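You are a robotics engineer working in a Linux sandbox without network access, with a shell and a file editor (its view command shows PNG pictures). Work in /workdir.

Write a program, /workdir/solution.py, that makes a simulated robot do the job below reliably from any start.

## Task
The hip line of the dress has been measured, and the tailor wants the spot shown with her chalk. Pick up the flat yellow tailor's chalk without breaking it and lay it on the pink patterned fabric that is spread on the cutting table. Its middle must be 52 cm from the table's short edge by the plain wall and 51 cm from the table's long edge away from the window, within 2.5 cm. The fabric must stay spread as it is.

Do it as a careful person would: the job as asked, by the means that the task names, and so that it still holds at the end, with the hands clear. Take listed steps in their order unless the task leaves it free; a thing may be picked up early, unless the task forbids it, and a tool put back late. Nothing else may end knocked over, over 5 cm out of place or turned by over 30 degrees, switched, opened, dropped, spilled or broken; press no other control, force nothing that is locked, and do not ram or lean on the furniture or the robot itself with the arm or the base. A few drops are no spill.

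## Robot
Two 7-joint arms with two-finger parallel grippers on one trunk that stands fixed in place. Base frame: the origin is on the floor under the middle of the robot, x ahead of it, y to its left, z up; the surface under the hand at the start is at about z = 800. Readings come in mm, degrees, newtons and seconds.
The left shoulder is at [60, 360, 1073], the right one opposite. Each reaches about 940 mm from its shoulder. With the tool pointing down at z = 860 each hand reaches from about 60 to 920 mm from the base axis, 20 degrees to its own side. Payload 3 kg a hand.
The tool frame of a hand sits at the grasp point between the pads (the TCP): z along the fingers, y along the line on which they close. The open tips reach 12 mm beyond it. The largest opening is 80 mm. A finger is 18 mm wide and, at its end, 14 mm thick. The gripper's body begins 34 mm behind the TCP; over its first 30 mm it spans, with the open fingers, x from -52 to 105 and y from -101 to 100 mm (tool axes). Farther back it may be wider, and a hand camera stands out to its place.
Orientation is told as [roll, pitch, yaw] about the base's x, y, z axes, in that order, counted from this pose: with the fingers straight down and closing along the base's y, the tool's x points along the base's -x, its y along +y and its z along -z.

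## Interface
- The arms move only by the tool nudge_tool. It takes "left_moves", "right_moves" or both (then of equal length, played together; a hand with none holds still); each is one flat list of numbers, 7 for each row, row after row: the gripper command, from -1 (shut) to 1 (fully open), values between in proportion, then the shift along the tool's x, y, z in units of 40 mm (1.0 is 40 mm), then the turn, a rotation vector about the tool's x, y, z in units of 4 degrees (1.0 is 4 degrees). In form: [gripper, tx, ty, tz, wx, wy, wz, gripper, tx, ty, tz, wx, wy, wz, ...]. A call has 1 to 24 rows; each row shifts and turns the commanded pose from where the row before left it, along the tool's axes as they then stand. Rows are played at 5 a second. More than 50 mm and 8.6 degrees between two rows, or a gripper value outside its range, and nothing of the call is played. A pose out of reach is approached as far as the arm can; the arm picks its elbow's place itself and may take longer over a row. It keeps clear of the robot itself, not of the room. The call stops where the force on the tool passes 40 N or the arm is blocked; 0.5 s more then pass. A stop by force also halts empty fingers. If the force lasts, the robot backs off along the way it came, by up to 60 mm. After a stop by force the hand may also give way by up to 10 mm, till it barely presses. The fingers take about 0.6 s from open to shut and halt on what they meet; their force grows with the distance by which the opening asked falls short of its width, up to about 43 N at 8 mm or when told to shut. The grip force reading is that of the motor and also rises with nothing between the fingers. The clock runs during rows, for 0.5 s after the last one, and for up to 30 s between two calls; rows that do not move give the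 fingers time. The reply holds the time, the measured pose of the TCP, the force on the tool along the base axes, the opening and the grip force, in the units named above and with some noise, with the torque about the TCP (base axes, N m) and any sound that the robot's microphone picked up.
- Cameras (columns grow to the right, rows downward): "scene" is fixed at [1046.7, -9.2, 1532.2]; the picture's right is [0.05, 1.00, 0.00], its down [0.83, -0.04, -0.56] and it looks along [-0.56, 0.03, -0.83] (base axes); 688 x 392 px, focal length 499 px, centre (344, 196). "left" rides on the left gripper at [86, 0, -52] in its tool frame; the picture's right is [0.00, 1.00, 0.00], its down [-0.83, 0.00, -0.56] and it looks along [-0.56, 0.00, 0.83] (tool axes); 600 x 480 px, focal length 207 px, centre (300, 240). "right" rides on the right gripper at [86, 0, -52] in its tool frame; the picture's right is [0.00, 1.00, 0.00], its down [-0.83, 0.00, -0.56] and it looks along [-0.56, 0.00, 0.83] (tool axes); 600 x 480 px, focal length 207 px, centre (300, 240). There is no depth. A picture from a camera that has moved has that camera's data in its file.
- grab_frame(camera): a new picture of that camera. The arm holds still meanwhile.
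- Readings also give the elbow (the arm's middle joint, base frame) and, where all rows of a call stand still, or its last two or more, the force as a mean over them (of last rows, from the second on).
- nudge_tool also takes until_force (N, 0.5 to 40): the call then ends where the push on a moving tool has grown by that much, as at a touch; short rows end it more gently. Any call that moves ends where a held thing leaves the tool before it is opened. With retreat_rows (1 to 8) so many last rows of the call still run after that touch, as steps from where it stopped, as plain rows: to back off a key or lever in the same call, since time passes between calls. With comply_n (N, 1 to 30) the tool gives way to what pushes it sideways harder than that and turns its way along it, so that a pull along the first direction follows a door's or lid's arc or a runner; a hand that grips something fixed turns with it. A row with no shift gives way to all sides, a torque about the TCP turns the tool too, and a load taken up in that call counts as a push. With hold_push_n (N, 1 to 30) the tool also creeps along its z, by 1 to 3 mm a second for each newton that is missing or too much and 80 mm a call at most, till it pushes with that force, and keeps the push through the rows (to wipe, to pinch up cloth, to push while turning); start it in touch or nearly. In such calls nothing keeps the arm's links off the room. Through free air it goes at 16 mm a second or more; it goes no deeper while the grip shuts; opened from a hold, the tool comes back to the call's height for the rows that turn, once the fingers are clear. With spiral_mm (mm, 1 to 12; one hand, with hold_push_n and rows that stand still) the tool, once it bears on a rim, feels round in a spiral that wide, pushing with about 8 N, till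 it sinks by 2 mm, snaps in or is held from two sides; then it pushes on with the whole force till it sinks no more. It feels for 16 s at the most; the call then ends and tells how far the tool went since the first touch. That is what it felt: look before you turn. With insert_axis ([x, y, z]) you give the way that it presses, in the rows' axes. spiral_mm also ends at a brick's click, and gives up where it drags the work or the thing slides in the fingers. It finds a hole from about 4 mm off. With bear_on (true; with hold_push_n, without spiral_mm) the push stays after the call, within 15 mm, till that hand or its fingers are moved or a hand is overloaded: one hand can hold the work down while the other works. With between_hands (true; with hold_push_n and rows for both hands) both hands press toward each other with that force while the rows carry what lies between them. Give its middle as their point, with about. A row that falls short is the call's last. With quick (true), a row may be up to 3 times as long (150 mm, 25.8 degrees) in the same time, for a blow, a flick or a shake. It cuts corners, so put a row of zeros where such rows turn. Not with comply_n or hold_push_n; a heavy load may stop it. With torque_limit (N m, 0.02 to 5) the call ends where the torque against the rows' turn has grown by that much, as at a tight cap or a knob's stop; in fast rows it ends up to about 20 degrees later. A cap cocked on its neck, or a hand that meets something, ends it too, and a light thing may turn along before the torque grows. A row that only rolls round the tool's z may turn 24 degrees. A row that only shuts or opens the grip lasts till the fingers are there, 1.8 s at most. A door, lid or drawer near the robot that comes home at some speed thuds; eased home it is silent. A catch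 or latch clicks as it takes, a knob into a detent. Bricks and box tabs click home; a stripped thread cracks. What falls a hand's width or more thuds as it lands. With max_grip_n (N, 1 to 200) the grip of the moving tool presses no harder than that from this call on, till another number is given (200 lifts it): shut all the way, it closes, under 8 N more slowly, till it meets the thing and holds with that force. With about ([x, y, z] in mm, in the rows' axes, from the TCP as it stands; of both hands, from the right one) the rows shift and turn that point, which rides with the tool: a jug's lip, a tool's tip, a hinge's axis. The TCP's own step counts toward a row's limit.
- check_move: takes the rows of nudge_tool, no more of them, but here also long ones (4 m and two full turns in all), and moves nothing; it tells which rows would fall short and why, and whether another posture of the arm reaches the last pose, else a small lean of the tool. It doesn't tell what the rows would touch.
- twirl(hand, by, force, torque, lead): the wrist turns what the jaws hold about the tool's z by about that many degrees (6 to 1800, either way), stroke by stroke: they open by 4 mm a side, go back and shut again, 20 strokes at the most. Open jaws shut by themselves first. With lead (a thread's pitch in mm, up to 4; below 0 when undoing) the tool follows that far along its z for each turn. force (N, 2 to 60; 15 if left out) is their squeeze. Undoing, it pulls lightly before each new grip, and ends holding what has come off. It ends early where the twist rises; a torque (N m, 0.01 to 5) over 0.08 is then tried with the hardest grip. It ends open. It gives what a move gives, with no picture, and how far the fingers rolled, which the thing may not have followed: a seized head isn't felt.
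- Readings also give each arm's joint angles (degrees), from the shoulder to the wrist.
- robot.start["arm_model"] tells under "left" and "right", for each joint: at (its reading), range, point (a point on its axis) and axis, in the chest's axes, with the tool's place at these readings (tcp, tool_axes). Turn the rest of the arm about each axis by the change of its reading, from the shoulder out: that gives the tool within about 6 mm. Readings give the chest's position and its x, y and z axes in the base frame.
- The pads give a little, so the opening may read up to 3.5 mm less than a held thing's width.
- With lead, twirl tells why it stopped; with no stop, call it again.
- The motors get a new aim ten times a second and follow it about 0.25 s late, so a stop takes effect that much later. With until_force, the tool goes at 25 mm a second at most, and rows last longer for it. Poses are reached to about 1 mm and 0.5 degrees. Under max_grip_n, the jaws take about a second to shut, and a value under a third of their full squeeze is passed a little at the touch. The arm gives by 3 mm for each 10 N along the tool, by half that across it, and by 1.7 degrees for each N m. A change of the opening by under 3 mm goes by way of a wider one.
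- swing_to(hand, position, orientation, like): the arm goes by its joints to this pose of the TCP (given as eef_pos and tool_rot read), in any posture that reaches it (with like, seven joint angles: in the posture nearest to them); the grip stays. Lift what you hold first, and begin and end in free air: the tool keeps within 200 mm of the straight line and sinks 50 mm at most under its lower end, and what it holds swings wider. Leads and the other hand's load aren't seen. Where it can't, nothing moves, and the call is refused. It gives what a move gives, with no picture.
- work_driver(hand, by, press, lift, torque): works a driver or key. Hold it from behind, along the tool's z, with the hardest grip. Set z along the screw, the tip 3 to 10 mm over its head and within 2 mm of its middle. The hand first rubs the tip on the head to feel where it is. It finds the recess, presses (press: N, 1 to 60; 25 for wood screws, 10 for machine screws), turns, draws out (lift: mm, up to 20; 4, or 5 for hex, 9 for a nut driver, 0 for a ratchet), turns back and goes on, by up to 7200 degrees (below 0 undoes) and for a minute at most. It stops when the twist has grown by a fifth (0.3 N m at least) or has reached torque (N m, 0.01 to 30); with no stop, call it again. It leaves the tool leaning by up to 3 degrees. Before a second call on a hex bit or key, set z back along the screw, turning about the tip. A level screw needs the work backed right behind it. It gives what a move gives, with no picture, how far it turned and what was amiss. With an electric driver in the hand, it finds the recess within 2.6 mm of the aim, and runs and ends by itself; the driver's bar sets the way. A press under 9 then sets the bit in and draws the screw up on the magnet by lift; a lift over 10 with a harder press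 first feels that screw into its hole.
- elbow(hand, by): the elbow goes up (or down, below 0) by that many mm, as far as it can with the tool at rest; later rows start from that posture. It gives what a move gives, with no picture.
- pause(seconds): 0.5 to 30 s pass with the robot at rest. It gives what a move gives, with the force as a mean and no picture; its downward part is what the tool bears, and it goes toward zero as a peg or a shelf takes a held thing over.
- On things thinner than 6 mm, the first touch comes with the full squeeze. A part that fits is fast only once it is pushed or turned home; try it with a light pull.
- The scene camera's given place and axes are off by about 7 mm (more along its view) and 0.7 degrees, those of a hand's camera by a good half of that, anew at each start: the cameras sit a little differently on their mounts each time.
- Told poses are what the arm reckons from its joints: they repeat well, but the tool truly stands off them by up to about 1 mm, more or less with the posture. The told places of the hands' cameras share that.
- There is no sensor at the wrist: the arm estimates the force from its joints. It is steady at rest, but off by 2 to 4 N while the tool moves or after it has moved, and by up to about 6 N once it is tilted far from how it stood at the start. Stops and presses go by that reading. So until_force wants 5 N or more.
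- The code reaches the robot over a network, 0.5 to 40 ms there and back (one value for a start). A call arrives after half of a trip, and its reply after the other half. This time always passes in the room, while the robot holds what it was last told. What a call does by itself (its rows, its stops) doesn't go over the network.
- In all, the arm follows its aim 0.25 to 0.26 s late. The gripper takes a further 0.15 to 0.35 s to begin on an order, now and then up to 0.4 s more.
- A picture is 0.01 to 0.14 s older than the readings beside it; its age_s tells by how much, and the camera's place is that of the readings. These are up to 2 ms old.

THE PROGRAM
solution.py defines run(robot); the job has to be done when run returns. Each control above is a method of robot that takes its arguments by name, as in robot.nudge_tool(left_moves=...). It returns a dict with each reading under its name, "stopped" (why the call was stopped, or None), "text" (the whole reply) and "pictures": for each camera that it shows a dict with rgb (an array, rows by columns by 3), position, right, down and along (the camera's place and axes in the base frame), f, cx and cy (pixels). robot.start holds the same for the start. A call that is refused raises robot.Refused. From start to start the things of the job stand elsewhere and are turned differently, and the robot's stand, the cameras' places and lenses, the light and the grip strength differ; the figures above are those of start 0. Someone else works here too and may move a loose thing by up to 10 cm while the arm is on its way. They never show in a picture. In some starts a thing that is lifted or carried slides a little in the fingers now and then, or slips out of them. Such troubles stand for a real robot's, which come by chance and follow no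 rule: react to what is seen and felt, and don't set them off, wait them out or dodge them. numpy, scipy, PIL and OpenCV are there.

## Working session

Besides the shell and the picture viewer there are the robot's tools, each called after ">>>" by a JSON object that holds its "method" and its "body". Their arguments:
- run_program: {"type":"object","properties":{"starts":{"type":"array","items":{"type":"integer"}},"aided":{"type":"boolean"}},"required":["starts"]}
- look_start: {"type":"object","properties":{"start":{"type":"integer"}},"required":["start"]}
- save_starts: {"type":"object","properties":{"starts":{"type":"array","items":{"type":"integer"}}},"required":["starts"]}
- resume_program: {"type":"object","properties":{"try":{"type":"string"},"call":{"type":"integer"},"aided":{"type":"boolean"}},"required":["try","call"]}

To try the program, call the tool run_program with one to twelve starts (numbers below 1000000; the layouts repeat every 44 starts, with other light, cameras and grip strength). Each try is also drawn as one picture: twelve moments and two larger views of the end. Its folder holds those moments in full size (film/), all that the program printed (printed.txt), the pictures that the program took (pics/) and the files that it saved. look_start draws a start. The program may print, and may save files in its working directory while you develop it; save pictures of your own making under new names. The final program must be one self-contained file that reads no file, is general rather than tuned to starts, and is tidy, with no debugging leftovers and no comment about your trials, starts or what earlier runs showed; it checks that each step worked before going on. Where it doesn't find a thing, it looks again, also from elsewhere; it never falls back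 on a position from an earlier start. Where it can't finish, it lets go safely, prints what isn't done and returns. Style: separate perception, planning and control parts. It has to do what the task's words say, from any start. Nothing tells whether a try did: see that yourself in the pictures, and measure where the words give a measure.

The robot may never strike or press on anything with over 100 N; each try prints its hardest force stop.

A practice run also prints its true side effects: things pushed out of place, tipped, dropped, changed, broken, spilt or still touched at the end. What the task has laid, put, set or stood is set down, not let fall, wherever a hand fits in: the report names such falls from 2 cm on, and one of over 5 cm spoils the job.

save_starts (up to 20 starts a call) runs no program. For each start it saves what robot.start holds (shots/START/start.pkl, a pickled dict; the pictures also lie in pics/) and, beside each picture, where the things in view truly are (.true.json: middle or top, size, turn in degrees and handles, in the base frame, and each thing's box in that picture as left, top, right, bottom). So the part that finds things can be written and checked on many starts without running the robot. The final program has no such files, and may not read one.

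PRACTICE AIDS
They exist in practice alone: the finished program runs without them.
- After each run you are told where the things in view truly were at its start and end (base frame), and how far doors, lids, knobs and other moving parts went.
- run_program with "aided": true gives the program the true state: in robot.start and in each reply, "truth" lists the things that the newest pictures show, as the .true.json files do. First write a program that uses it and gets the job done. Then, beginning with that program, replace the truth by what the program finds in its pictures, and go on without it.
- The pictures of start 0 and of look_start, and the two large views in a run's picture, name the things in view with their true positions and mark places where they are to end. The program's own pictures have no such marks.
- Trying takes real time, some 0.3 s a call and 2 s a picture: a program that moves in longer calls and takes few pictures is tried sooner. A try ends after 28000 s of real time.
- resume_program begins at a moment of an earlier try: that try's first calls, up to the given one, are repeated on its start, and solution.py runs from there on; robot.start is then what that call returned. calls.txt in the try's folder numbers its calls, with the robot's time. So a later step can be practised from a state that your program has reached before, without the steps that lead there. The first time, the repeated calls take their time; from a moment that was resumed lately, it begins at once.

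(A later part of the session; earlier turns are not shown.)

View /workdir/runs/017_start20/film.png

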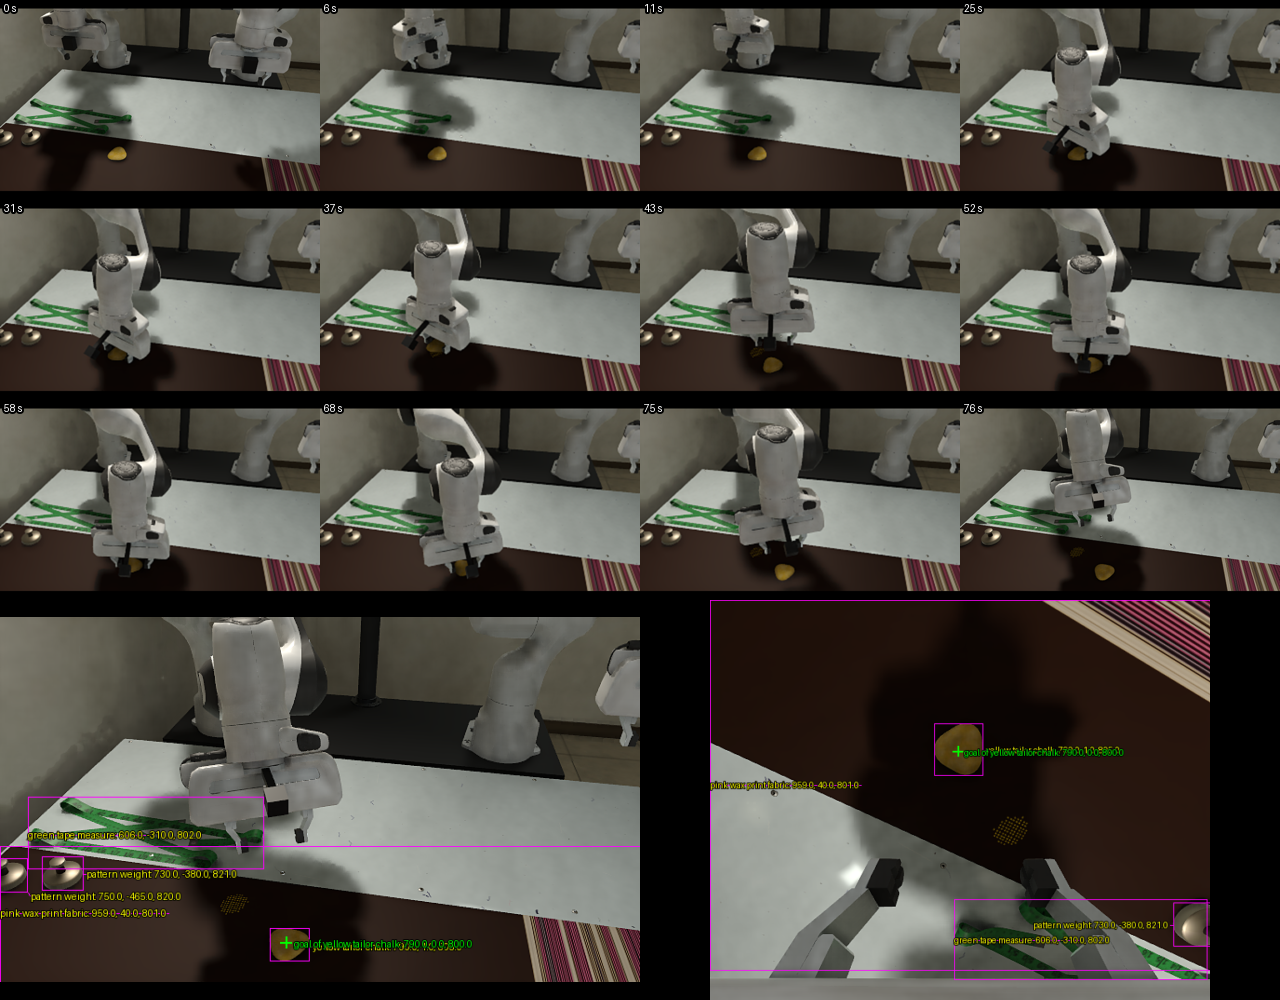

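>>> {"method": "run_program", "body": {"starts": [32,33,34,35,36,37,38,39,40,41,42,43]}}

```text
start 32: the program ran to its end; ended at 47 s after 37 calls; force stops 0; side effects: none; picture: runs/018_start32/film.png
truly, at the start (base frame, mm): yellow tailor chalk middle [685.0, -89.0, 805.0], turned -117.0 degrees; cutting table top [835.0, 218.0, 800.0], turned -90.0 degrees; pattern weight middle [680.0, -330.0, 821.0], turned -90.0 degrees; green tape measure middle [556.0, -260.0, 802.0], its own corners [[517.0, -197.0, 800.0], [571.0, -169.0, 800.0], [553.0, -173.0, 800.0], [499.0, -204.0, 800.0]], 97% lying open; pattern weight middle [700.0, -415.0, 820.0], turned -90.0 degrees; pattern weight middle [810.0, -400.0, 820.0], turned -90.0 degrees; pink wax print fabric middle [909.0, 90.0, 801.0], its own corners [[1187.0, -466.0, 800.0], [1187.0, 647.0, 800.0], [1185.0, 647.0, 801.0], [1185.0, -466.0, 801.0]], 50% lying open
truly, at the end (base frame, mm): yellow tailor chalk middle [742.0, 47.0, 805.0], turned -119.0 degrees; cutting table top [835.0, 218.0, 800.0], turned -90.0 degrees; pink wax print fabric middle [909.0, 90.0, 801.0], its own corners [[1187.0, -466.0, 800.0], [1187.0, 647.0, 800.0], [1185.0, 647.0, 801.0], [1185.0, -466.0, 801.0]], 50% lying open; green tape measure middle [556.0, -260.0, 802.0], its own corners [[517.0, -197.0, 800.0], [571.0, -169.0, 800.0], [553.0, -173.0, 800.0], [499.0, -204.0, 800.0]], 97% lying open; pattern weight middle [680.0, -330.0, 821.0], turned -90.0 degrees; curved ruler middle [777.0, 776.0, 801.0], turned -97.0 degrees
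The spot is at x = 740, y = 48 mm.
The chalk lies on the fabric, 2 mm from the measured spot.

start 33: the program ran to its end; ended at 50 s after 37 calls; force stops 0; side effects: none; picture: runs/018_start33/film.png
truly, at the start (base frame, mm): yellow tailor chalk middle [689.0, -146.0, 805.0], turned -69.0 degrees; cutting table top [835.0, 218.0, 800.0], turned -90.0 degrees; green tape measure middle [556.0, -260.0, 802.0], its own corners [[517.0, -197.0, 800.0], [571.0, -169.0, 800.0], [553.0, -173.0, 800.0], [499.0, -204.0, 800.0]], 97% lying open; pattern weight middle [680.0, -330.0, 821.0], turned -90.0 degrees; pattern weight middle [700.0, -415.0, 820.0], turned -90.0 degrees; pattern weight middle [810.0, -400.0, 820.0], turned -90.0 degrees
truly, at the end (base frame, mm): yellow tailor chalk middle [744.0, 48.0, 805.0], turned -60.0 degrees; cutting table top [835.0, 218.0, 800.0], turned -90.0 degrees; pink wax print fabric middle [909.0, 90.0, 801.0], its own corners [[1187.0, -466.0, 800.0], [1187.0, 647.0, 800.0], [1185.0, 647.0, 801.0], [1185.0, -466.0, 801.0]], 50% lying open; green tape measure middle [556.0, -260.0, 802.0], its own corners [[517.0, -197.0, 800.0], [571.0, -169.0, 800.0], [553.0, -173.0, 800.0], [499.0, -204.0, 800.0]], 97% lying open; pattern weight middle [680.0, -330.0, 821.0], turned -90.0 degrees; curved ruler middle [777.0, 776.0, 801.0], turned -97.0 degrees; pattern weight middle [700.0, -415.0, 820.0], turned -90.0 degrees; pattern weight middle [810.0, -400.0, 820.0], turned -90.0 degrees
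The spot is at x = 739, y = 48 mm.
The chalk lies on the fabric, 3 mm from the measured spot.

start 34: the program ran to its end; ended at 50 s after 37 calls; force stops 0; side effects: none; picture: runs/018_start34/film.png
truly, at the start (base frame, mm): yellow tailor chalk middle [703.0, -178.0, 805.0], turned -166.0 degrees; cutting table top [885.0, 218.0, 800.0], turned -90.0 degrees; green tape measure middle [606.0, -260.0, 802.0], its own corners [[567.0, -197.0, 800.0], [621.0, -169.0, 800.0], [603.0, -173.0, 800.0], [549.0, -204.0, 800.0]], 97% lying open; pattern weight middle [730.0, -330.0, 821.0], turned -90.0 degrees; pattern weight middle [750.0, -415.0, 820.0], turned -90.0 degrees; pattern weight middle [860.0, -400.0, 820.0], turned -90.0 degrees
truly, at the end (base frame, mm): yellow tailor chalk middle [787.0, 46.0, 805.0], turned -123.0 degrees; cutting table top [885.0, 218.0, 800.0], turned -90.0 degrees; pink wax print fabric middle [959.0, 90.0, 801.0], its own corners [[1237.0, -466.0, 800.0], [1237.0, 647.0, 800.0], [1235.0, 647.0, 801.0], [1235.0, -466.0, 801.0]], 50% lying open; green tape measure middle [606.0, -260.0, 802.0], its own corners [[567.0, -197.0, 800.0], [621.0, -169.0, 800.0], [603.0, -173.0, 800.0], [549.0, -204.0, 800.0]], 97% lying open; pattern weight middle [730.0, -330.0, 821.0], turned -90.0 degrees; pattern weight middle [750.0, -415.0, 820.0], turned -90.0 degrees; pattern weight middle [860.0, -400.0, 820.0], turned -90.0 degrees
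The spot is at x = 789, y = 48 mm.
The chalk lies on the fabric, 1 mm from the measured spot.

start 35: the program ran to its end; ended at 56 s after 38 calls; force stops 0; side effects: none; picture: runs/018_start35/film.png
truly, at the start (base frame, mm): yellow tailor chalk middle [918.0, -305.0, 806.0], turned -44.0 degrees; cutting table top [835.0, 168.0, 800.0], turned -90.0 degrees; green tape measure middle [556.0, -310.0, 802.0], its own corners [[517.0, -247.0, 800.0], [571.0, -218.0, 800.0], [553.0, -223.0, 800.0], [499.0, -253.0, 800.0]], 97% lying open; pattern weight middle [680.0, -380.0, 821.0], turned -90.0 degrees; pattern weight middle [700.0, -465.0, 820.0], turned -90.0 degrees; pattern weight middle [810.0, -450.0, 820.0], turned -90.0 degrees
truly, at the end (base frame, mm): yellow tailor chalk middle [743.0, -1.0, 805.0], turned -1.0 degrees; cutting table top [835.0, 168.0, 800.0], turned -90.0 degrees; pink wax print fabric middle [909.0, 41.0, 801.0], its own corners [[1185.0, -516.0, 800.0], [1187.0, 597.0, 800.0], [1185.0, 597.0, 801.0], [1183.0, -516.0, 801.0]], 50% lying open; green tape measure middle [556.0, -310.0, 802.0], its own corners [[517.0, -247.0, 800.0], [571.0, -218.0, 800.0], [553.0, -223.0, 800.0], [499.0, -253.0, 800.0]], 97% lying open; pattern weight middle [680.0, -380.0, 821.0], turned -90.0 degrees; curved ruler middle [777.0, 726.0, 801.0], turned -97.0 degrees; pattern weight middle [700.0, -465.0, 820.0], turned -90.0 degrees; pattern weight middle [810.0, -450.0, 820.0], turned -90.0 degrees
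The spot is at x = 740, y = -1 mm.
The chalk lies on the fabric, 1 mm from the measured spot.

start 36: the program ran to its end; ended at 49 s after 37 calls; force stops 0; side effects: none; picture: runs/018_start36/film.png
truly, at the start (base frame, mm): yellow tailor chalk middle [759.0, -87.0, 805.0], turned -179.0 degrees; cutting table top [835.0, 218.0, 800.0], turned -90.0 degrees; green tape measure middle [556.0, -260.0, 802.0], its own corners [[517.0, -197.0, 800.0], [571.0, -169.0, 800.0], [553.0, -173.0, 800.0], [499.0, -204.0, 800.0]], 97% lying open; pattern weight middle [680.0, -330.0, 821.0], turned -90.0 degrees; pink wax print fabric middle [909.0, 90.0, 801.0], its own corners [[1187.0, -466.0, 800.0], [1187.0, 647.0, 800.0], [1185.0, 647.0, 801.0], [1185.0, -466.0, 801.0]], 50% lying open; pattern weight middle [700.0, -415.0, 820.0], turned -90.0 degrees
truly, at the end (base frame, mm): yellow tailor chalk middle [735.0, 50.0, 805.0], turned -179.0 degrees; cutting table top [835.0, 218.0, 800.0], turned -90.0 degrees; pink wax print fabric middle [909.0, 90.0, 801.0], its own corners [[1187.0, -466.0, 800.0], [1187.0, 647.0, 800.0], [1185.0, 647.0, 801.0], [1185.0, -466.0, 801.0]], 50% lying open; green tape measure middle [556.0, -260.0, 802.0], its own corners [[517.0, -197.0, 800.0], [571.0, -169.0, 800.0], [553.0, -173.0, 800.0], [499.0, -204.0, 800.0]], 97% lying open; pattern weight middle [680.0, -330.0, 821.0], turned -90.0 degrees; curved ruler middle [777.0, 776.0, 801.0], turned -97.0 degrees; pattern weight middle [700.0, -415.0, 820.0], turned -90.0 degrees
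The spot is at x = 737, y = 49 mm.
The chalk lies on the fabric, 2 mm from the measured spot.

start 37: the program ran to its end; ended at 48 s after 37 calls; force stops 0; side effects: none; picture: runs/018_start37/film.png
truly, at the start (base frame, mm): yellow tailor chalk middle [737.0, -111.0, 805.0], turned 79.0 degrees; cutting table top [885.0, 218.0, 800.0], turned -90.0 degrees; green tape measure middle [606.0, -260.0, 802.0], its own corners [[567.0, -197.0, 800.0], [621.0, -168.0, 800.0], [603.0, -173.0, 800.0], [549.0, -203.0, 800.0]], 97% lying open; pattern weight middle [730.0, -330.0, 821.0], turned -90.0 degrees; pattern weight middle [750.0, -415.0, 820.0], turned -90.0 degrees; pattern weight middle [860.0, -400.0, 820.0], turned -90.0 degrees
truly, at the end (base frame, mm): yellow tailor chalk middle [787.0, 51.0, 805.0], turned 118.0 degrees; cutting table top [885.0, 218.0, 800.0], turned -90.0 degrees; pink wax print fabric middle [959.0, 90.0, 801.0], its own corners [[1237.0, -466.0, 800.0], [1237.0, 647.0, 800.0], [1235.0, 647.0, 801.0], [1235.0, -466.0, 801.0]], 50% lying open; green tape measure middle [606.0, -260.0, 802.0], its own corners [[567.0, -197.0, 800.0], [621.0, -168.0, 800.0], [603.0, -173.0, 800.0], [549.0, -203.0, 800.0]], 97% lying open; pattern weight middle [730.0, -330.0, 821.0], turned -90.0 degrees; pattern weight middle [750.0, -415.0, 820.0], turned -90.0 degrees; pattern weight middle [860.0, -400.0, 820.0], turned -90.0 degrees
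The spot is at x = 787, y = 50 mm.
The chalk lies on the fabric, 1 mm from the measured spot.

start 38: the program ran to its end; ended at 53 s after 37 calls; force stops 0; side effects: none; picture: runs/018_start38/film.png
truly, at the start (base frame, mm): yellow tailor chalk middle [809.0, -303.0, 805.0], turned 175.0 degrees; cutting table top [885.0, 168.0, 800.0], turned -90.0 degrees; green tape measure middle [606.0, -310.0, 802.0], its own corners [[567.0, -247.0, 800.0], [621.0, -219.0, 800.0], [603.0, -223.0, 800.0], [549.0, -254.0, 800.0]], 97% lying open; pattern weight middle [730.0, -380.0, 821.0], turned -90.0 degrees; pattern weight middle [750.0, -465.0, 820.0], turned -90.0 degrees
truly, at the end (base frame, mm): yellow tailor chalk middle [790.0, -5.0, 805.0], turned -125.0 degrees; cutting table top [885.0, 168.0, 800.0], turned -90.0 degrees; pink wax print fabric middle [959.0, 40.0, 801.0], its own corners [[1237.0, -516.0, 800.0], [1237.0, 597.0, 800.0], [1235.0, 597.0, 801.0], [1235.0, -516.0, 801.0]], 50% lying open; green tape measure middle [606.0, -310.0, 802.0], its own corners [[567.0, -247.0, 800.0], [621.0, -219.0, 800.0], [603.0, -223.0, 800.0], [549.0, -254.0, 800.0]], 97% lying open; pattern weight middle [730.0, -380.0, 821.0], turned -90.0 degrees; curved ruler middle [827.0, 726.0, 801.0], turned -97.0 degrees; pattern weight middle [750.0, -465.0, 820.0], turned -90.0 degrees; pattern weight middle [860.0, -450.0, 820.0], turned -90.0 degrees
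The spot is at x = 791, y = -2 mm.
The chalk lies on the fabric, 1 mm from the measured spot.

start 39: the program ran to its end; ended at 49 s after 37 calls; force stops 0; side effects: none; picture: runs/018_start39/film.png
truly, at the start (base frame, mm): yellow tailor chalk middle [752.0, -137.0, 805.0], turned -84.0 degrees; cutting table top [885.0, 218.0, 800.0], turned -90.0 degrees; green tape measure middle [606.0, -260.0, 802.0], its own corners [[567.0, -197.0, 800.0], [621.0, -169.0, 800.0], [603.0, -173.0, 800.0], [549.0, -204.0, 800.0]], 97% lying open; pattern weight middle [730.0, -330.0, 821.0], turned -90.0 degrees; pattern weight middle [750.0, -415.0, 820.0], turned -90.0 degrees
truly, at the end (base frame, mm): yellow tailor chalk middle [790.0, 47.0, 805.0], turned -60.0 degrees; cutting table top [885.0, 218.0, 800.0], turned -90.0 degrees; pink wax print fabric middle [959.0, 90.0, 801.0], its own corners [[1237.0, -466.0, 800.0], [1237.0, 647.0, 800.0], [1235.0, 647.0, 801.0], [1235.0, -466.0, 801.0]], 50% lying open; green tape measure middle [606.0, -260.0, 802.0], its own corners [[567.0, -197.0, 800.0], [621.0, -169.0, 800.0], [603.0, -173.0, 800.0], [549.0, -204.0, 800.0]], 97% lying open; pattern weight middle [730.0, -330.0, 821.0], turned -90.0 degrees; pattern weight middle [750.0, -415.0, 820.0], turned -90.0 degrees; pattern weight middle [860.0, -400.0, 820.0], turned -90.0 degrees
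The spot is at x = 789, y = 51 mm.
The chalk lies on the fabric, 1 mm from the measured spot.

start 40: the program ran to its end; ended at 48 s after 37 calls; force stops 0; side effects: none; picture: runs/018_start40/film.png
truly, at the start (base frame, mm): yellow tailor chalk middle [853.0, -149.0, 805.0], turned -19.0 degrees; cutting table top [935.0, 218.0, 800.0], turned -90.0 degrees; green tape measure middle [656.0, -260.0, 802.0], its own corners [[617.0, -197.0, 800.0], [671.0, -168.0, 800.0], [653.0, -173.0, 800.0], [599.0, -203.0, 800.0]], 97% lying open; pattern weight middle [780.0, -330.0, 821.0], turned -90.0 degrees; pattern weight middle [800.0, -415.0, 820.0], turned -90.0 degrees
truly, at the end (base frame, mm): yellow tailor chalk middle [843.0, 47.0, 805.0], turned -4.0 degrees; cutting table top [935.0, 218.0, 800.0], turned -90.0 degrees; pink wax print fabric middle [1009.0, 90.0, 801.0], its own corners [[1287.0, -466.0, 800.0], [1286.0, 646.0, 800.0], [1283.0, 646.0, 801.0], [1285.0, -466.0, 801.0]], 50% lying open; green tape measure middle [656.0, -260.0, 802.0], its own corners [[617.0, -197.0, 800.0], [671.0, -168.0, 800.0], [653.0, -173.0, 800.0], [599.0, -203.0, 800.0]], 97% lying open; pattern weight middle [780.0, -330.0, 821.0], turned -90.0 degrees; pattern weight middle [800.0, -415.0, 820.0], turned -90.0 degrees; pattern weight middle [910.0, -400.0, 820.0], turned -90.0 degrees
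The spot is at x = 841, y = 47 mm.
The chalk lies on the fabric, 1 mm from the measured spot.

start 41: the program ran to its end; ended at 48 s after 37 calls; force stops 0; side effects: none; picture: runs/018_start41/film.png
truly, at the start (base frame, mm): yellow tailor chalk middle [701.0, -24.0, 805.0], turned -112.0 degrees; cutting table top [835.0, 218.0, 800.0], turned -90.0 degrees; green tape measure middle [556.0, -260.0, 802.0], its own corners [[517.0, -197.0, 800.0], [571.0, -169.0, 800.0], [553.0, -173.0, 800.0], [499.0, -204.0, 800.0]], 97% lying open; pattern weight middle [680.0, -330.0, 821.0], turned -90.0 degrees; pattern weight middle [700.0, -415.0, 820.0], turned -90.0 degrees; pink wax print fabric middle [909.0, 90.0, 801.0], its own corners [[1187.0, -466.0, 800.0], [1187.0, 647.0, 800.0], [1185.0, 647.0, 801.0], [1185.0, -466.0, 801.0]], 50% lying open; pattern weight middle [810.0, -400.0, 820.0], turned -90.0 degrees
truly, at the end (base frame, mm): yellow tailor chalk middle [739.0, 47.0, 805.0], turned -119.0 degrees; cutting table top [835.0, 218.0, 800.0], turned -90.0 degrees; pink wax print fabric middle [909.0, 90.0, 801.0], its own corners [[1187.0, -466.0, 800.0], [1187.0, 647.0, 800.0], [1185.0, 647.0, 801.0], [1185.0, -466.0, 801.0]], 50% lying open; green tape measure middle [556.0, -260.0, 802.0], its own corners [[517.0, -197.0, 800.0], [571.0, -169.0, 800.0], [553.0, -173.0, 800.0], [499.0, -204.0, 800.0]], 97% lying open; pattern weight middle [680.0, -330.0, 821.0], turned -90.0 degrees; curved ruler middle [777.0, 776.0, 801.0], turned -97.0 degrees; pattern weight middle [700.0, -415.0, 820.0], turned -90.0 degrees; pattern weight middle [810.0, -400.0, 820.0], turned -90.0 degrees
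The spot is at x = 738, y = 49 mm.
The chalk lies on the fabric, 2 mm from the measured spot.

start 42: the program ran to its end; ended at 50 s after 37 calls; force stops 0; side effects: none; picture: runs/018_start42/film.png
truly, at the start (base frame, mm): yellow tailor chalk middle [717.0, -77.0, 805.0], turned 155.0 degrees; cutting table top [885.0, 218.0, 800.0], turned -90.0 degrees; green tape measure middle [606.0, -260.0, 802.0], its own corners [[567.0, -197.0, 800.0], [621.0, -169.0, 800.0], [603.0, -173.0, 800.0], [549.0, -204.0, 800.0]], 97% lying open; pattern weight middle [730.0, -330.0, 821.0], turned -90.0 degrees; pattern weight middle [750.0, -415.0, 820.0], turned -90.0 degrees; pattern weight middle [860.0, -400.0, 820.0], turned -90.0 degrees; pink wax print fabric middle [959.0, 90.0, 801.0], its own corners [[1237.0, -466.0, 800.0], [1237.0, 647.0, 800.0], [1235.0, 647.0, 801.0], [1235.0, -466.0, 801.0]], 50% lying open
truly, at the end (base frame, mm): yellow tailor chalk middle [791.0, 46.0, 805.0], turned 178.0 degrees; cutting table top [885.0, 218.0, 800.0], turned -90.0 degrees; pink wax print fabric middle [959.0, 90.0, 801.0], its own corners [[1237.0, -466.0, 800.0], [1237.0, 647.0, 800.0], [1235.0, 647.0, 801.0], [1235.0, -466.0, 801.0]], 50% lying open; green tape measure middle [606.0, -260.0, 802.0], its own corners [[567.0, -197.0, 800.0], [621.0, -169.0, 800.0], [603.0, -173.0, 800.0], [549.0, -204.0, 800.0]], 97% lying open; pattern weight middle [730.0, -330.0, 821.0], turned -90.0 degrees; pattern weight middle [750.0, -415.0, 820.0], turned -90.0 degrees; pattern weight middle [860.0, -400.0, 820.0], turned -90.0 degrees
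The spot is at x = 793, y = 46 mm.
The chalk lies on the fabric, 0 mm from the measured spot.

start 43: the program ran to its end; ended at 53 s after 38 calls; force stops 0; side effects: none; picture: runs/018_start43/film.png
truly, at the start (base frame, mm): yellow tailor chalk middle [886.0, -254.0, 805.0], turned -167.0 degrees; cutting table top [835.0, 218.0, 800.0], turned -90.0 degrees; green tape measure middle [556.0, -260.0, 802.0], its own corners [[517.0, -197.0, 800.0], [571.0, -169.0, 800.0], [553.0, -173.0, 800.0], [499.0, -204.0, 800.0]], 97% lying open; pattern weight middle [680.0, -330.0, 821.0], turned -90.0 degrees; pattern weight middle [700.0, -415.0, 820.0], turned -90.0 degrees; pattern weight middle [810.0, -400.0, 820.0], turned -90.0 degrees
truly, at the end (base frame, mm): yellow tailor chalk middle [741.0, 47.0, 805.0], turned -119.0 degrees; cutting table top [835.0, 218.0, 800.0], turned -90.0 degrees; pink wax print fabric middle [909.0, 90.0, 801.0], its own corners [[1187.0, -466.0, 800.0], [1187.0, 647.0, 800.0], [1185.0, 647.0, 801.0], [1184.0, -466.0, 801.0]], 50% lying open; green tape measure middle [556.0, -260.0, 802.0], its own corners [[517.0, -197.0, 800.0], [571.0, -169.0, 800.0], [553.0, -173.0, 800.0], [499.0, -204.0, 800.0]], 97% lying open; pattern weight middle [680.0, -330.0, 821.0], turned -90.0 degrees; curved ruler middle [777.0, 776.0, 801.0], turned -97.0 degrees; pattern weight middle [700.0, -415.0, 820.0], turned -90.0 degrees; pattern weight middle [810.0, -400.0, 820.0], turned -90.0 degrees
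truly, parts that move: light switch turns from -6 (shut) to 6 (open) degrees: 6 at the start, 6 to 6 on the way, 6 at the end
The spot is at x = 742, y = 48 mm.
The chalk lies on the fabric, 2 mm from the measured spot.
```

>>> {"method": "run_program", "body": {"starts": [4400,4401,4402,4403,4404,4405,4406,4407,4408,4409]}}

```text
start 4400: the program ran to its end; ended at 53 s after 38 calls; force stops 0; side effects: none; picture: runs/019_start4400/film.png
truly, at the start (base frame, mm): yellow tailor chalk middle [794.0, -45.0, 806.0], turned 137.0 degrees; cutting table top [785.0, 218.0, 800.0], turned -90.0 degrees; pattern weight middle [630.0, -330.0, 821.0], turned -90.0 degrees; green tape measure middle [506.0, -260.0, 802.0], its own corners [[467.0, -197.0, 800.0], [521.0, -169.0, 800.0], [503.0, -173.0, 800.0], [449.0, -204.0, 800.0]], 97% lying open; pattern weight middle [650.0, -415.0, 820.0], turned -90.0 degrees; pattern weight middle [760.0, -400.0, 820.0], turned -90.0 degrees; pink wax print fabric middle [859.0, 90.0, 801.0], its own corners [[1137.0, -466.0, 800.0], [1137.0, 647.0, 800.0], [1135.0, 647.0, 801.0], [1135.0, -466.0, 801.0]], 50% lying open
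truly, at the end (base frame, mm): yellow tailor chalk middle [684.0, 48.0, 805.0], turned -178.0 degrees; cutting table top [785.0, 218.0, 800.0], turned -90.0 degrees; pink wax print fabric middle [859.0, 90.0, 801.0], its own corners [[1137.0, -466.0, 800.0], [1137.0, 647.0, 800.0], [1135.0, 647.0, 801.0], [1135.0, -466.0, 801.0]], 50% lying open; green tape measure middle [506.0, -260.0, 802.0], its own corners [[467.0, -197.0, 800.0], [521.0, -169.0, 800.0], [503.0, -173.0, 800.0], [449.0, -204.0, 800.0]], 97% lying open; pattern weight middle [630.0, -330.0, 821.0], turned -90.0 degrees; curved ruler middle [727.0, 776.0, 801.0], turned -97.0 degrees; pattern weight middle [650.0, -415.0, 820.0], turned -90.0 degrees; pattern weight middle [760.0, -400.0, 820.0], turned -90.0 degrees
The spot is at x = 686, y = 48 mm.
The chalk lies on the fabric, 1 mm from the measured spot.

start 4401: the program ran to its end; ended at 54 s after 37 calls; force stops 0; side effects: none; picture: runs/019_start4401/film.png
truly, at the start (base frame, mm): yellow tailor chalk middle [733.0, -159.0, 805.0], turned -107.0 degrees; cutting table top [835.0, 218.0, 800.0], turned -90.0 degrees; green tape measure middle [556.0, -260.0, 802.0], its own corners [[517.0, -197.0, 800.0], [571.0, -168.0, 800.0], [553.0, -173.0, 800.0], [499.0, -203.0, 800.0]], 97% lying open; pattern weight middle [680.0, -330.0, 821.0], turned -90.0 degrees; pattern weight middle [700.0, -415.0, 820.0], turned -90.0 degrees; pattern weight middle [810.0, -400.0, 820.0], turned -90.0 degrees
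truly, at the end (base frame, mm): yellow tailor chalk middle [742.0, 46.0, 805.0], turned -61.0 degrees; cutting table top [835.0, 218.0, 800.0], turned -90.0 degrees; pink wax print fabric middle [909.0, 90.0, 801.0], its own corners [[1187.0, -466.0, 800.0], [1186.0, 646.0, 800.0], [1184.0, 646.0, 801.0], [1185.0, -466.0, 801.0]], 50% lying open; green tape measure middle [556.0, -260.0, 802.0], its own corners [[517.0, -197.0, 800.0], [571.0, -168.0, 800.0], [553.0, -173.0, 800.0], [499.0, -203.0, 800.0]], 97% lying open; pattern weight middle [680.0, -330.0, 821.0], turned -90.0 degrees; curved ruler middle [777.0, 776.0, 801.0], turned -97.0 degrees; pattern weight middle [700.0, -415.0, 820.0], turned -90.0 degrees; pattern weight middle [810.0, -400.0, 820.0], turned -90.0 degrees
The spot is at x = 740, y = 48 mm.
The chalk lies on the fabric, 2 mm from the measured spot.

start 4402: the program ran to its end; ended at 52 s after 37 calls; force stops 0; side effects: none; picture: runs/019_start4402/film.png
truly, at the start (base frame, mm): yellow tailor chalk middle [894.0, -139.0, 805.0], turned -6.0 degrees; cutting table top [835.0, 168.0, 800.0], turned -90.0 degrees; green tape measure middle [556.0, -310.0, 802.0], its own corners [[517.0, -247.0, 800.0], [571.0, -219.0, 800.0], [553.0, -223.0, 800.0], [499.0, -254.0, 800.0]], 97% lying open; pattern weight middle [680.0, -380.0, 821.0], turned -90.0 degrees; pattern weight middle [700.0, -465.0, 820.0], turned -90.0 degrees; pattern weight middle [810.0, -450.0, 820.0], turned -90.0 degrees; pink wax print fabric middle [909.0, 40.0, 801.0], its own corners [[1187.0, -516.0, 800.0], [1187.0, 597.0, 800.0], [1185.0, 597.0, 801.0], [1185.0, -516.0, 801.0]], 50% lying open
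truly, at the end (base frame, mm): yellow tailor chalk middle [740.0, -2.0, 805.0], turned -1.0 degrees; cutting table top [835.0, 168.0, 800.0], turned -90.0 degrees; pink wax print fabric middle [909.0, 40.0, 801.0], its own corners [[1187.0, -516.0, 800.0], [1187.0, 597.0, 800.0], [1185.0, 597.0, 801.0], [1185.0, -516.0, 801.0]], 50% lying open; green tape measure middle [556.0, -310.0, 802.0], its own corners [[517.0, -247.0, 800.0], [571.0, -219.0, 800.0], [553.0, -223.0, 800.0], [499.0, -254.0, 800.0]], 97% lying open; pattern weight middle [680.0, -380.0, 821.0], turned -90.0 degrees; curved ruler middle [777.0, 726.0, 801.0], turned -97.0 degrees; pattern weight middle [700.0, -465.0, 820.0], turned -90.0 degrees
The spot is at x = 738, y = -2 mm.
The chalk lies on the fabric, 1 mm from the measured spot.

start 4403: the program ran to its end; ended at 54 s after 37 calls; force stops 0; side effects: none; picture: runs/019_start4403/film.png
truly, at the start (base frame, mm): yellow tailor chalk middle [680.0, -253.0, 805.0], turned -153.0 degrees; cutting table top [835.0, 218.0, 800.0], turned -90.0 degrees; green tape measure middle [556.0, -260.0, 802.0], its own corners [[517.0, -197.0, 800.0], [571.0, -169.0, 800.0], [553.0, -173.0, 800.0], [499.0, -204.0, 800.0]], 97% lying open; pattern weight middle [680.0, -330.0, 821.0], turned -90.0 degrees; pattern weight middle [700.0, -415.0, 820.0], turned -90.0 degrees; pattern weight middle [810.0, -400.0, 820.0], turned -90.0 degrees
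truly, at the end (base frame, mm): yellow tailor chalk middle [740.0, 47.0, 805.0], turned -61.0 degrees; cutting table top [835.0, 218.0, 800.0], turned -90.0 degrees; pink wax print fabric middle [909.0, 90.0, 801.0], its own corners [[1187.0, -466.0, 800.0], [1187.0, 647.0, 800.0], [1185.0, 647.0, 801.0], [1185.0, -466.0, 801.0]], 50% lying open; green tape measure middle [556.0, -260.0, 802.0], its own corners [[517.0, -197.0, 800.0], [571.0, -169.0, 800.0], [553.0, -173.0, 800.0], [499.0, -204.0, 800.0]], 97% lying open; pattern weight middle [680.0, -330.0, 821.0], turned -90.0 degrees; curved ruler middle [777.0, 776.0, 801.0], turned -97.0 degrees; pattern weight middle [700.0, -415.0, 820.0], turned -90.0 degrees; pattern weight middle [810.0, -400.0, 820.0], turned -90.0 degrees
The spot is at x = 737, y = 49 mm.
The chalk lies on the fabric, 1 mm from the measured spot.

start 4404: the program ran to its end; ended at 50 s after 38 calls; force stops 0; side effects: none; picture: runs/019_start4404/film.png
truly, at the start (base frame, mm): yellow tailor chalk middle [805.0, -42.0, 805.0], turned -29.0 degrees; cutting table top [835.0, 218.0, 800.0], turned -90.0 degrees; green tape measure middle [556.0, -260.0, 802.0], its own corners [[517.0, -197.0, 800.0], [571.0, -168.0, 800.0], [553.0, -173.0, 800.0], [499.0, -203.0, 800.0]], 97% lying open; pattern weight middle [680.0, -330.0, 821.0], turned -90.0 degrees; pattern weight middle [700.0, -415.0, 820.0], turned -90.0 degrees; pattern weight middle [810.0, -400.0, 820.0], turned -90.0 degrees
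truly, at the end (base frame, mm): yellow tailor chalk middle [742.0, 50.0, 805.0], turned 1.0 degrees; cutting table top [835.0, 218.0, 800.0], turned -90.0 degrees; pink wax print fabric middle [909.0, 90.0, 801.0], its own corners [[1187.0, -466.0, 800.0], [1187.0, 647.0, 800.0], [1185.0, 647.0, 801.0], [1185.0, -466.0, 801.0]], 50% lying open; green tape measure middle [556.0, -260.0, 802.0], its own corners [[517.0, -197.0, 800.0], [571.0, -168.0, 800.0], [553.0, -173.0, 800.0], [499.0, -203.0, 800.0]], 97% lying open; pattern weight middle [680.0, -330.0, 821.0], turned -90.0 degrees; curved ruler middle [777.0, 776.0, 801.0], turned -97.0 degrees; pattern weight middle [700.0, -415.0, 820.0], turned -90.0 degrees; pattern weight middle [810.0, -400.0, 820.0], turned -90.0 degrees
The spot is at x = 738, y = 50 mm.
The chalk lies on the fabric, 2 mm from the measured spot.

start 4405: the program ran to its end; ended at 54 s after 37 calls; force stops 0; side effects: none; picture: runs/019_start4405/film.png
truly, at the start (base frame, mm): yellow tailor chalk middle [792.0, -164.0, 805.0], turned -169.0 degrees; cutting table top [785.0, 218.0, 800.0], turned -90.0 degrees; pattern weight middle [630.0, -330.0, 821.0], turned -90.0 degrees; pattern weight middle [650.0, -415.0, 820.0], turned -90.0 degrees; green tape measure middle [506.0, -260.0, 802.0], its own corners [[467.0, -197.0, 800.0], [521.0, -169.0, 800.0], [503.0, -173.0, 800.0], [449.0, -204.0, 800.0]], 97% lying open; pattern weight middle [760.0, -400.0, 820.0], turned -90.0 degrees; pink wax print fabric middle [859.0, 90.0, 801.0], its own corners [[1137.0, -466.0, 800.0], [1137.0, 647.0, 800.0], [1135.0, 647.0, 801.0], [1135.0, -466.0, 801.0]], 50% lying open
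truly, at the end (base frame, mm): yellow tailor chalk middle [688.0, 48.0, 805.0], turned -116.0 degrees; cutting table top [785.0, 218.0, 800.0], turned -90.0 degrees; pink wax print fabric middle [859.0, 90.0, 801.0], its own corners [[1137.0, -466.0, 800.0], [1137.0, 647.0, 800.0], [1135.0, 647.0, 801.0], [1135.0, -466.0, 801.0]], 50% lying open; green tape measure middle [506.0, -260.0, 802.0], its own corners [[467.0, -197.0, 800.0], [521.0, -169.0, 800.0], [503.0, -173.0, 800.0], [449.0, -204.0, 800.0]], 97% lying open; pattern weight middle [630.0, -330.0, 821.0], turned -90.0 degrees; curved ruler middle [727.0, 776.0, 801.0], turned -97.0 degrees; pattern weight middle [650.0, -415.0, 820.0], turned -90.0 degrees; pattern weight middle [760.0, -400.0, 820.0], turned -90.0 degrees
The spot is at x = 688, y = 49 mm.
The chalk lies on the fabric, 1 mm from the measured spot.

start 4406: the program ran to its end; ended at 52 s after 37 calls; force stops 0; side effects: none; picture: runs/019_start4406/film.png
truly, at the start (base frame, mm): yellow tailor chalk middle [786.0, -118.0, 805.0], turned -111.0 degrees; cutting table top [885.0, 218.0, 800.0], turned -90.0 degrees; green tape measure middle [606.0, -260.0, 802.0], its own corners [[567.0, -197.0, 800.0], [621.0, -169.0, 800.0], [603.0, -173.0, 800.0], [549.0, -204.0, 800.0]], 97% lying open; pattern weight middle [730.0, -330.0, 821.0], turned -90.0 degrees; pattern weight middle [750.0, -415.0, 820.0], turned -90.0 degrees
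truly, at the end (base frame, mm): yellow tailor chalk middle [790.0, 46.0, 805.0], turned -62.0 degrees; cutting table top [885.0, 218.0, 800.0], turned -90.0 degrees; pink wax print fabric middle [959.0, 90.0, 801.0], its own corners [[1237.0, -466.0, 800.0], [1237.0, 646.0, 800.0], [1234.0, 646.0, 801.0], [1235.0, -466.0, 801.0]], 50% lying open; green tape measure middle [606.0, -260.0, 802.0], its own corners [[567.0, -197.0, 800.0], [621.0, -169.0, 800.0], [603.0, -173.0, 800.0], [549.0, -204.0, 800.0]], 97% lying open; pattern weight middle [730.0, -330.0, 821.0], turned -90.0 degrees; pattern weight middle [860.0, -400.0, 820.0], turned -90.0 degrees
The spot is at x = 788, y = 48 mm.
The chalk lies on the fabric, 1 mm from the measured spot.

start 4407: the program ran to its end; ended at 48 s after 37 calls; force stops 0; side effects: none; picture: runs/019_start4407/film.png
truly, at the start (base frame, mm): yellow tailor chalk middle [643.0, 32.0, 805.0], turned 65.0 degrees; cutting table top [835.0, 218.0, 800.0], turned -90.0 degrees; pattern weight middle [680.0, -330.0, 821.0], turned -90.0 degrees; green tape measure middle [556.0, -260.0, 802.0], its own corners [[517.0, -197.0, 800.0], [571.0, -168.0, 800.0], [553.0, -173.0, 800.0], [499.0, -203.0, 800.0]], 97% lying open; pattern weight middle [700.0, -415.0, 820.0], turned -90.0 degrees; pattern weight middle [810.0, -400.0, 820.0], turned -90.0 degrees; pink wax print fabric middle [909.0, 91.0, 801.0], its own corners [[1187.0, -466.0, 800.0], [1187.0, 647.0, 800.0], [1185.0, 647.0, 801.0], [1185.0, -466.0, 801.0]], 50% lying open
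truly, at the end (base frame, mm): yellow tailor chalk middle [745.0, 50.0, 805.0], turned 60.0 degrees; cutting table top [835.0, 218.0, 800.0], turned -90.0 degrees; pink wax print fabric middle [909.0, 91.0, 801.0], its own corners [[1187.0, -466.0, 800.0], [1187.0, 647.0, 800.0], [1185.0, 647.0, 801.0], [1185.0, -466.0, 801.0]], 50% lying open; green tape measure middle [556.0, -260.0, 802.0], its own corners [[517.0, -197.0, 800.0], [571.0, -168.0, 800.0], [553.0, -173.0, 800.0], [499.0, -203.0, 800.0]], 97% lying open; pattern weight middle [680.0, -330.0, 821.0], turned -90.0 degrees; curved ruler middle [777.0, 776.0, 801.0], turned -97.0 degrees; pattern weight middle [700.0, -415.0, 820.0], turned -90.0 degrees
The spot is at x = 742, y = 47 mm.
The chalk lies on the fabric, 3 mm from the measured spot.

start 4408: the program ran to its end; ended at 56 s after 39 calls; force stops 0; side effects: none; picture: runs/019_start4408/film.png
truly, at the start (base frame, mm): yellow tailor chalk middle [886.0, -323.0, 805.0], turned 82.0 degrees; cutting table top [885.0, 218.0, 800.0], turned -90.0 degrees; green tape measure middle [606.0, -260.0, 802.0], its own corners [[567.0, -197.0, 800.0], [621.0, -169.0, 800.0], [603.0, -173.0, 800.0], [549.0, -204.0, 800.0]], 97% lying open; pattern weight middle [730.0, -330.0, 821.0], turned -90.0 degrees; pattern weight middle [750.0, -415.0, 820.0], turned -90.0 degrees; pattern weight middle [860.0, -400.0, 820.0], turned -90.0 degrees
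truly, at the end (base frame, mm): yellow tailor chalk middle [786.0, 50.0, 805.0], turned 173.0 degrees; cutting table top [885.0, 218.0, 800.0], turned -90.0 degrees; pink wax print fabric middle [959.0, 90.0, 801.0], its own corners [[1237.0, -466.0, 800.0], [1237.0, 647.0, 800.0], [1235.0, 647.0, 801.0], [1235.0, -466.0, 801.0]], 50% lying open; green tape measure middle [606.0, -260.0, 802.0], its own corners [[567.0, -197.0, 800.0], [621.0, -169.0, 800.0], [603.0, -173.0, 800.0], [549.0, -204.0, 800.0]], 97% lying open; pattern weight middle [730.0, -330.0, 821.0], turned -90.0 degrees; pattern weight middle [750.0, -415.0, 820.0], turned -90.0 degrees; pattern weight middle [860.0, -400.0, 820.0], turned -90.0 degrees
The spot is at x = 788, y = 48 mm.
The chalk lies on the fabric, 1 mm from the measured spot.

start 4409: the program ran to its end; ended at 51 s after 37 calls; force stops 0; side effects: none; picture: runs/019_start4409/film.png
truly, at the start (base frame, mm): yellow tailor chalk middle [802.0, -254.0, 805.0], turned 47.0 degrees; cutting table top [835.0, 218.0, 800.0], turned -90.0 degrees; green tape measure middle [556.0, -260.0, 802.0], its own corners [[517.0, -197.0, 800.0], [571.0, -168.0, 800.0], [553.0, -173.0, 800.0], [499.0, -203.0, 800.0]], 97% lying open; pattern weight middle [680.0, -330.0, 821.0], turned -90.0 degrees; pink wax print fabric middle [909.0, 91.0, 801.0], its own corners [[1187.0, -466.0, 800.0], [1187.0, 647.0, 800.0], [1185.0, 647.0, 801.0], [1185.0, -466.0, 801.0]], 50% lying open; pattern weight middle [700.0, -415.0, 820.0], turned -90.0 degrees
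truly, at the end (base frame, mm): yellow tailor chalk middle [738.0, 50.0, 805.0], turned 61.0 degrees; cutting table top [835.0, 218.0, 800.0], turned -90.0 degrees; pink wax print fabric middle [909.0, 90.0, 801.0], its own corners [[1187.0, -466.0, 800.0], [1187.0, 647.0, 800.0], [1184.0, 647.0, 801.0], [1185.0, -466.0, 801.0]], 50% lying open; green tape measure middle [556.0, -260.0, 802.0], its own corners [[517.0, -197.0, 800.0], [571.0, -168.0, 800.0], [553.0, -173.0, 800.0], [499.0, -203.0, 800.0]], 97% lying open; pattern weight middle [680.0, -330.0, 821.0], turned -90.0 degrees; curved ruler middle [777.0, 776.0, 801.0], turned -97.0 degrees; pattern weight middle [700.0, -415.0, 820.0], turned -90.0 degrees; pattern weight middle [810.0, -400.0, 820.0], turned -90.0 degrees
The spot is at x = 738, y = 48 mm.
The chalk lies on the fabric, 2 mm from the measured spot.
```

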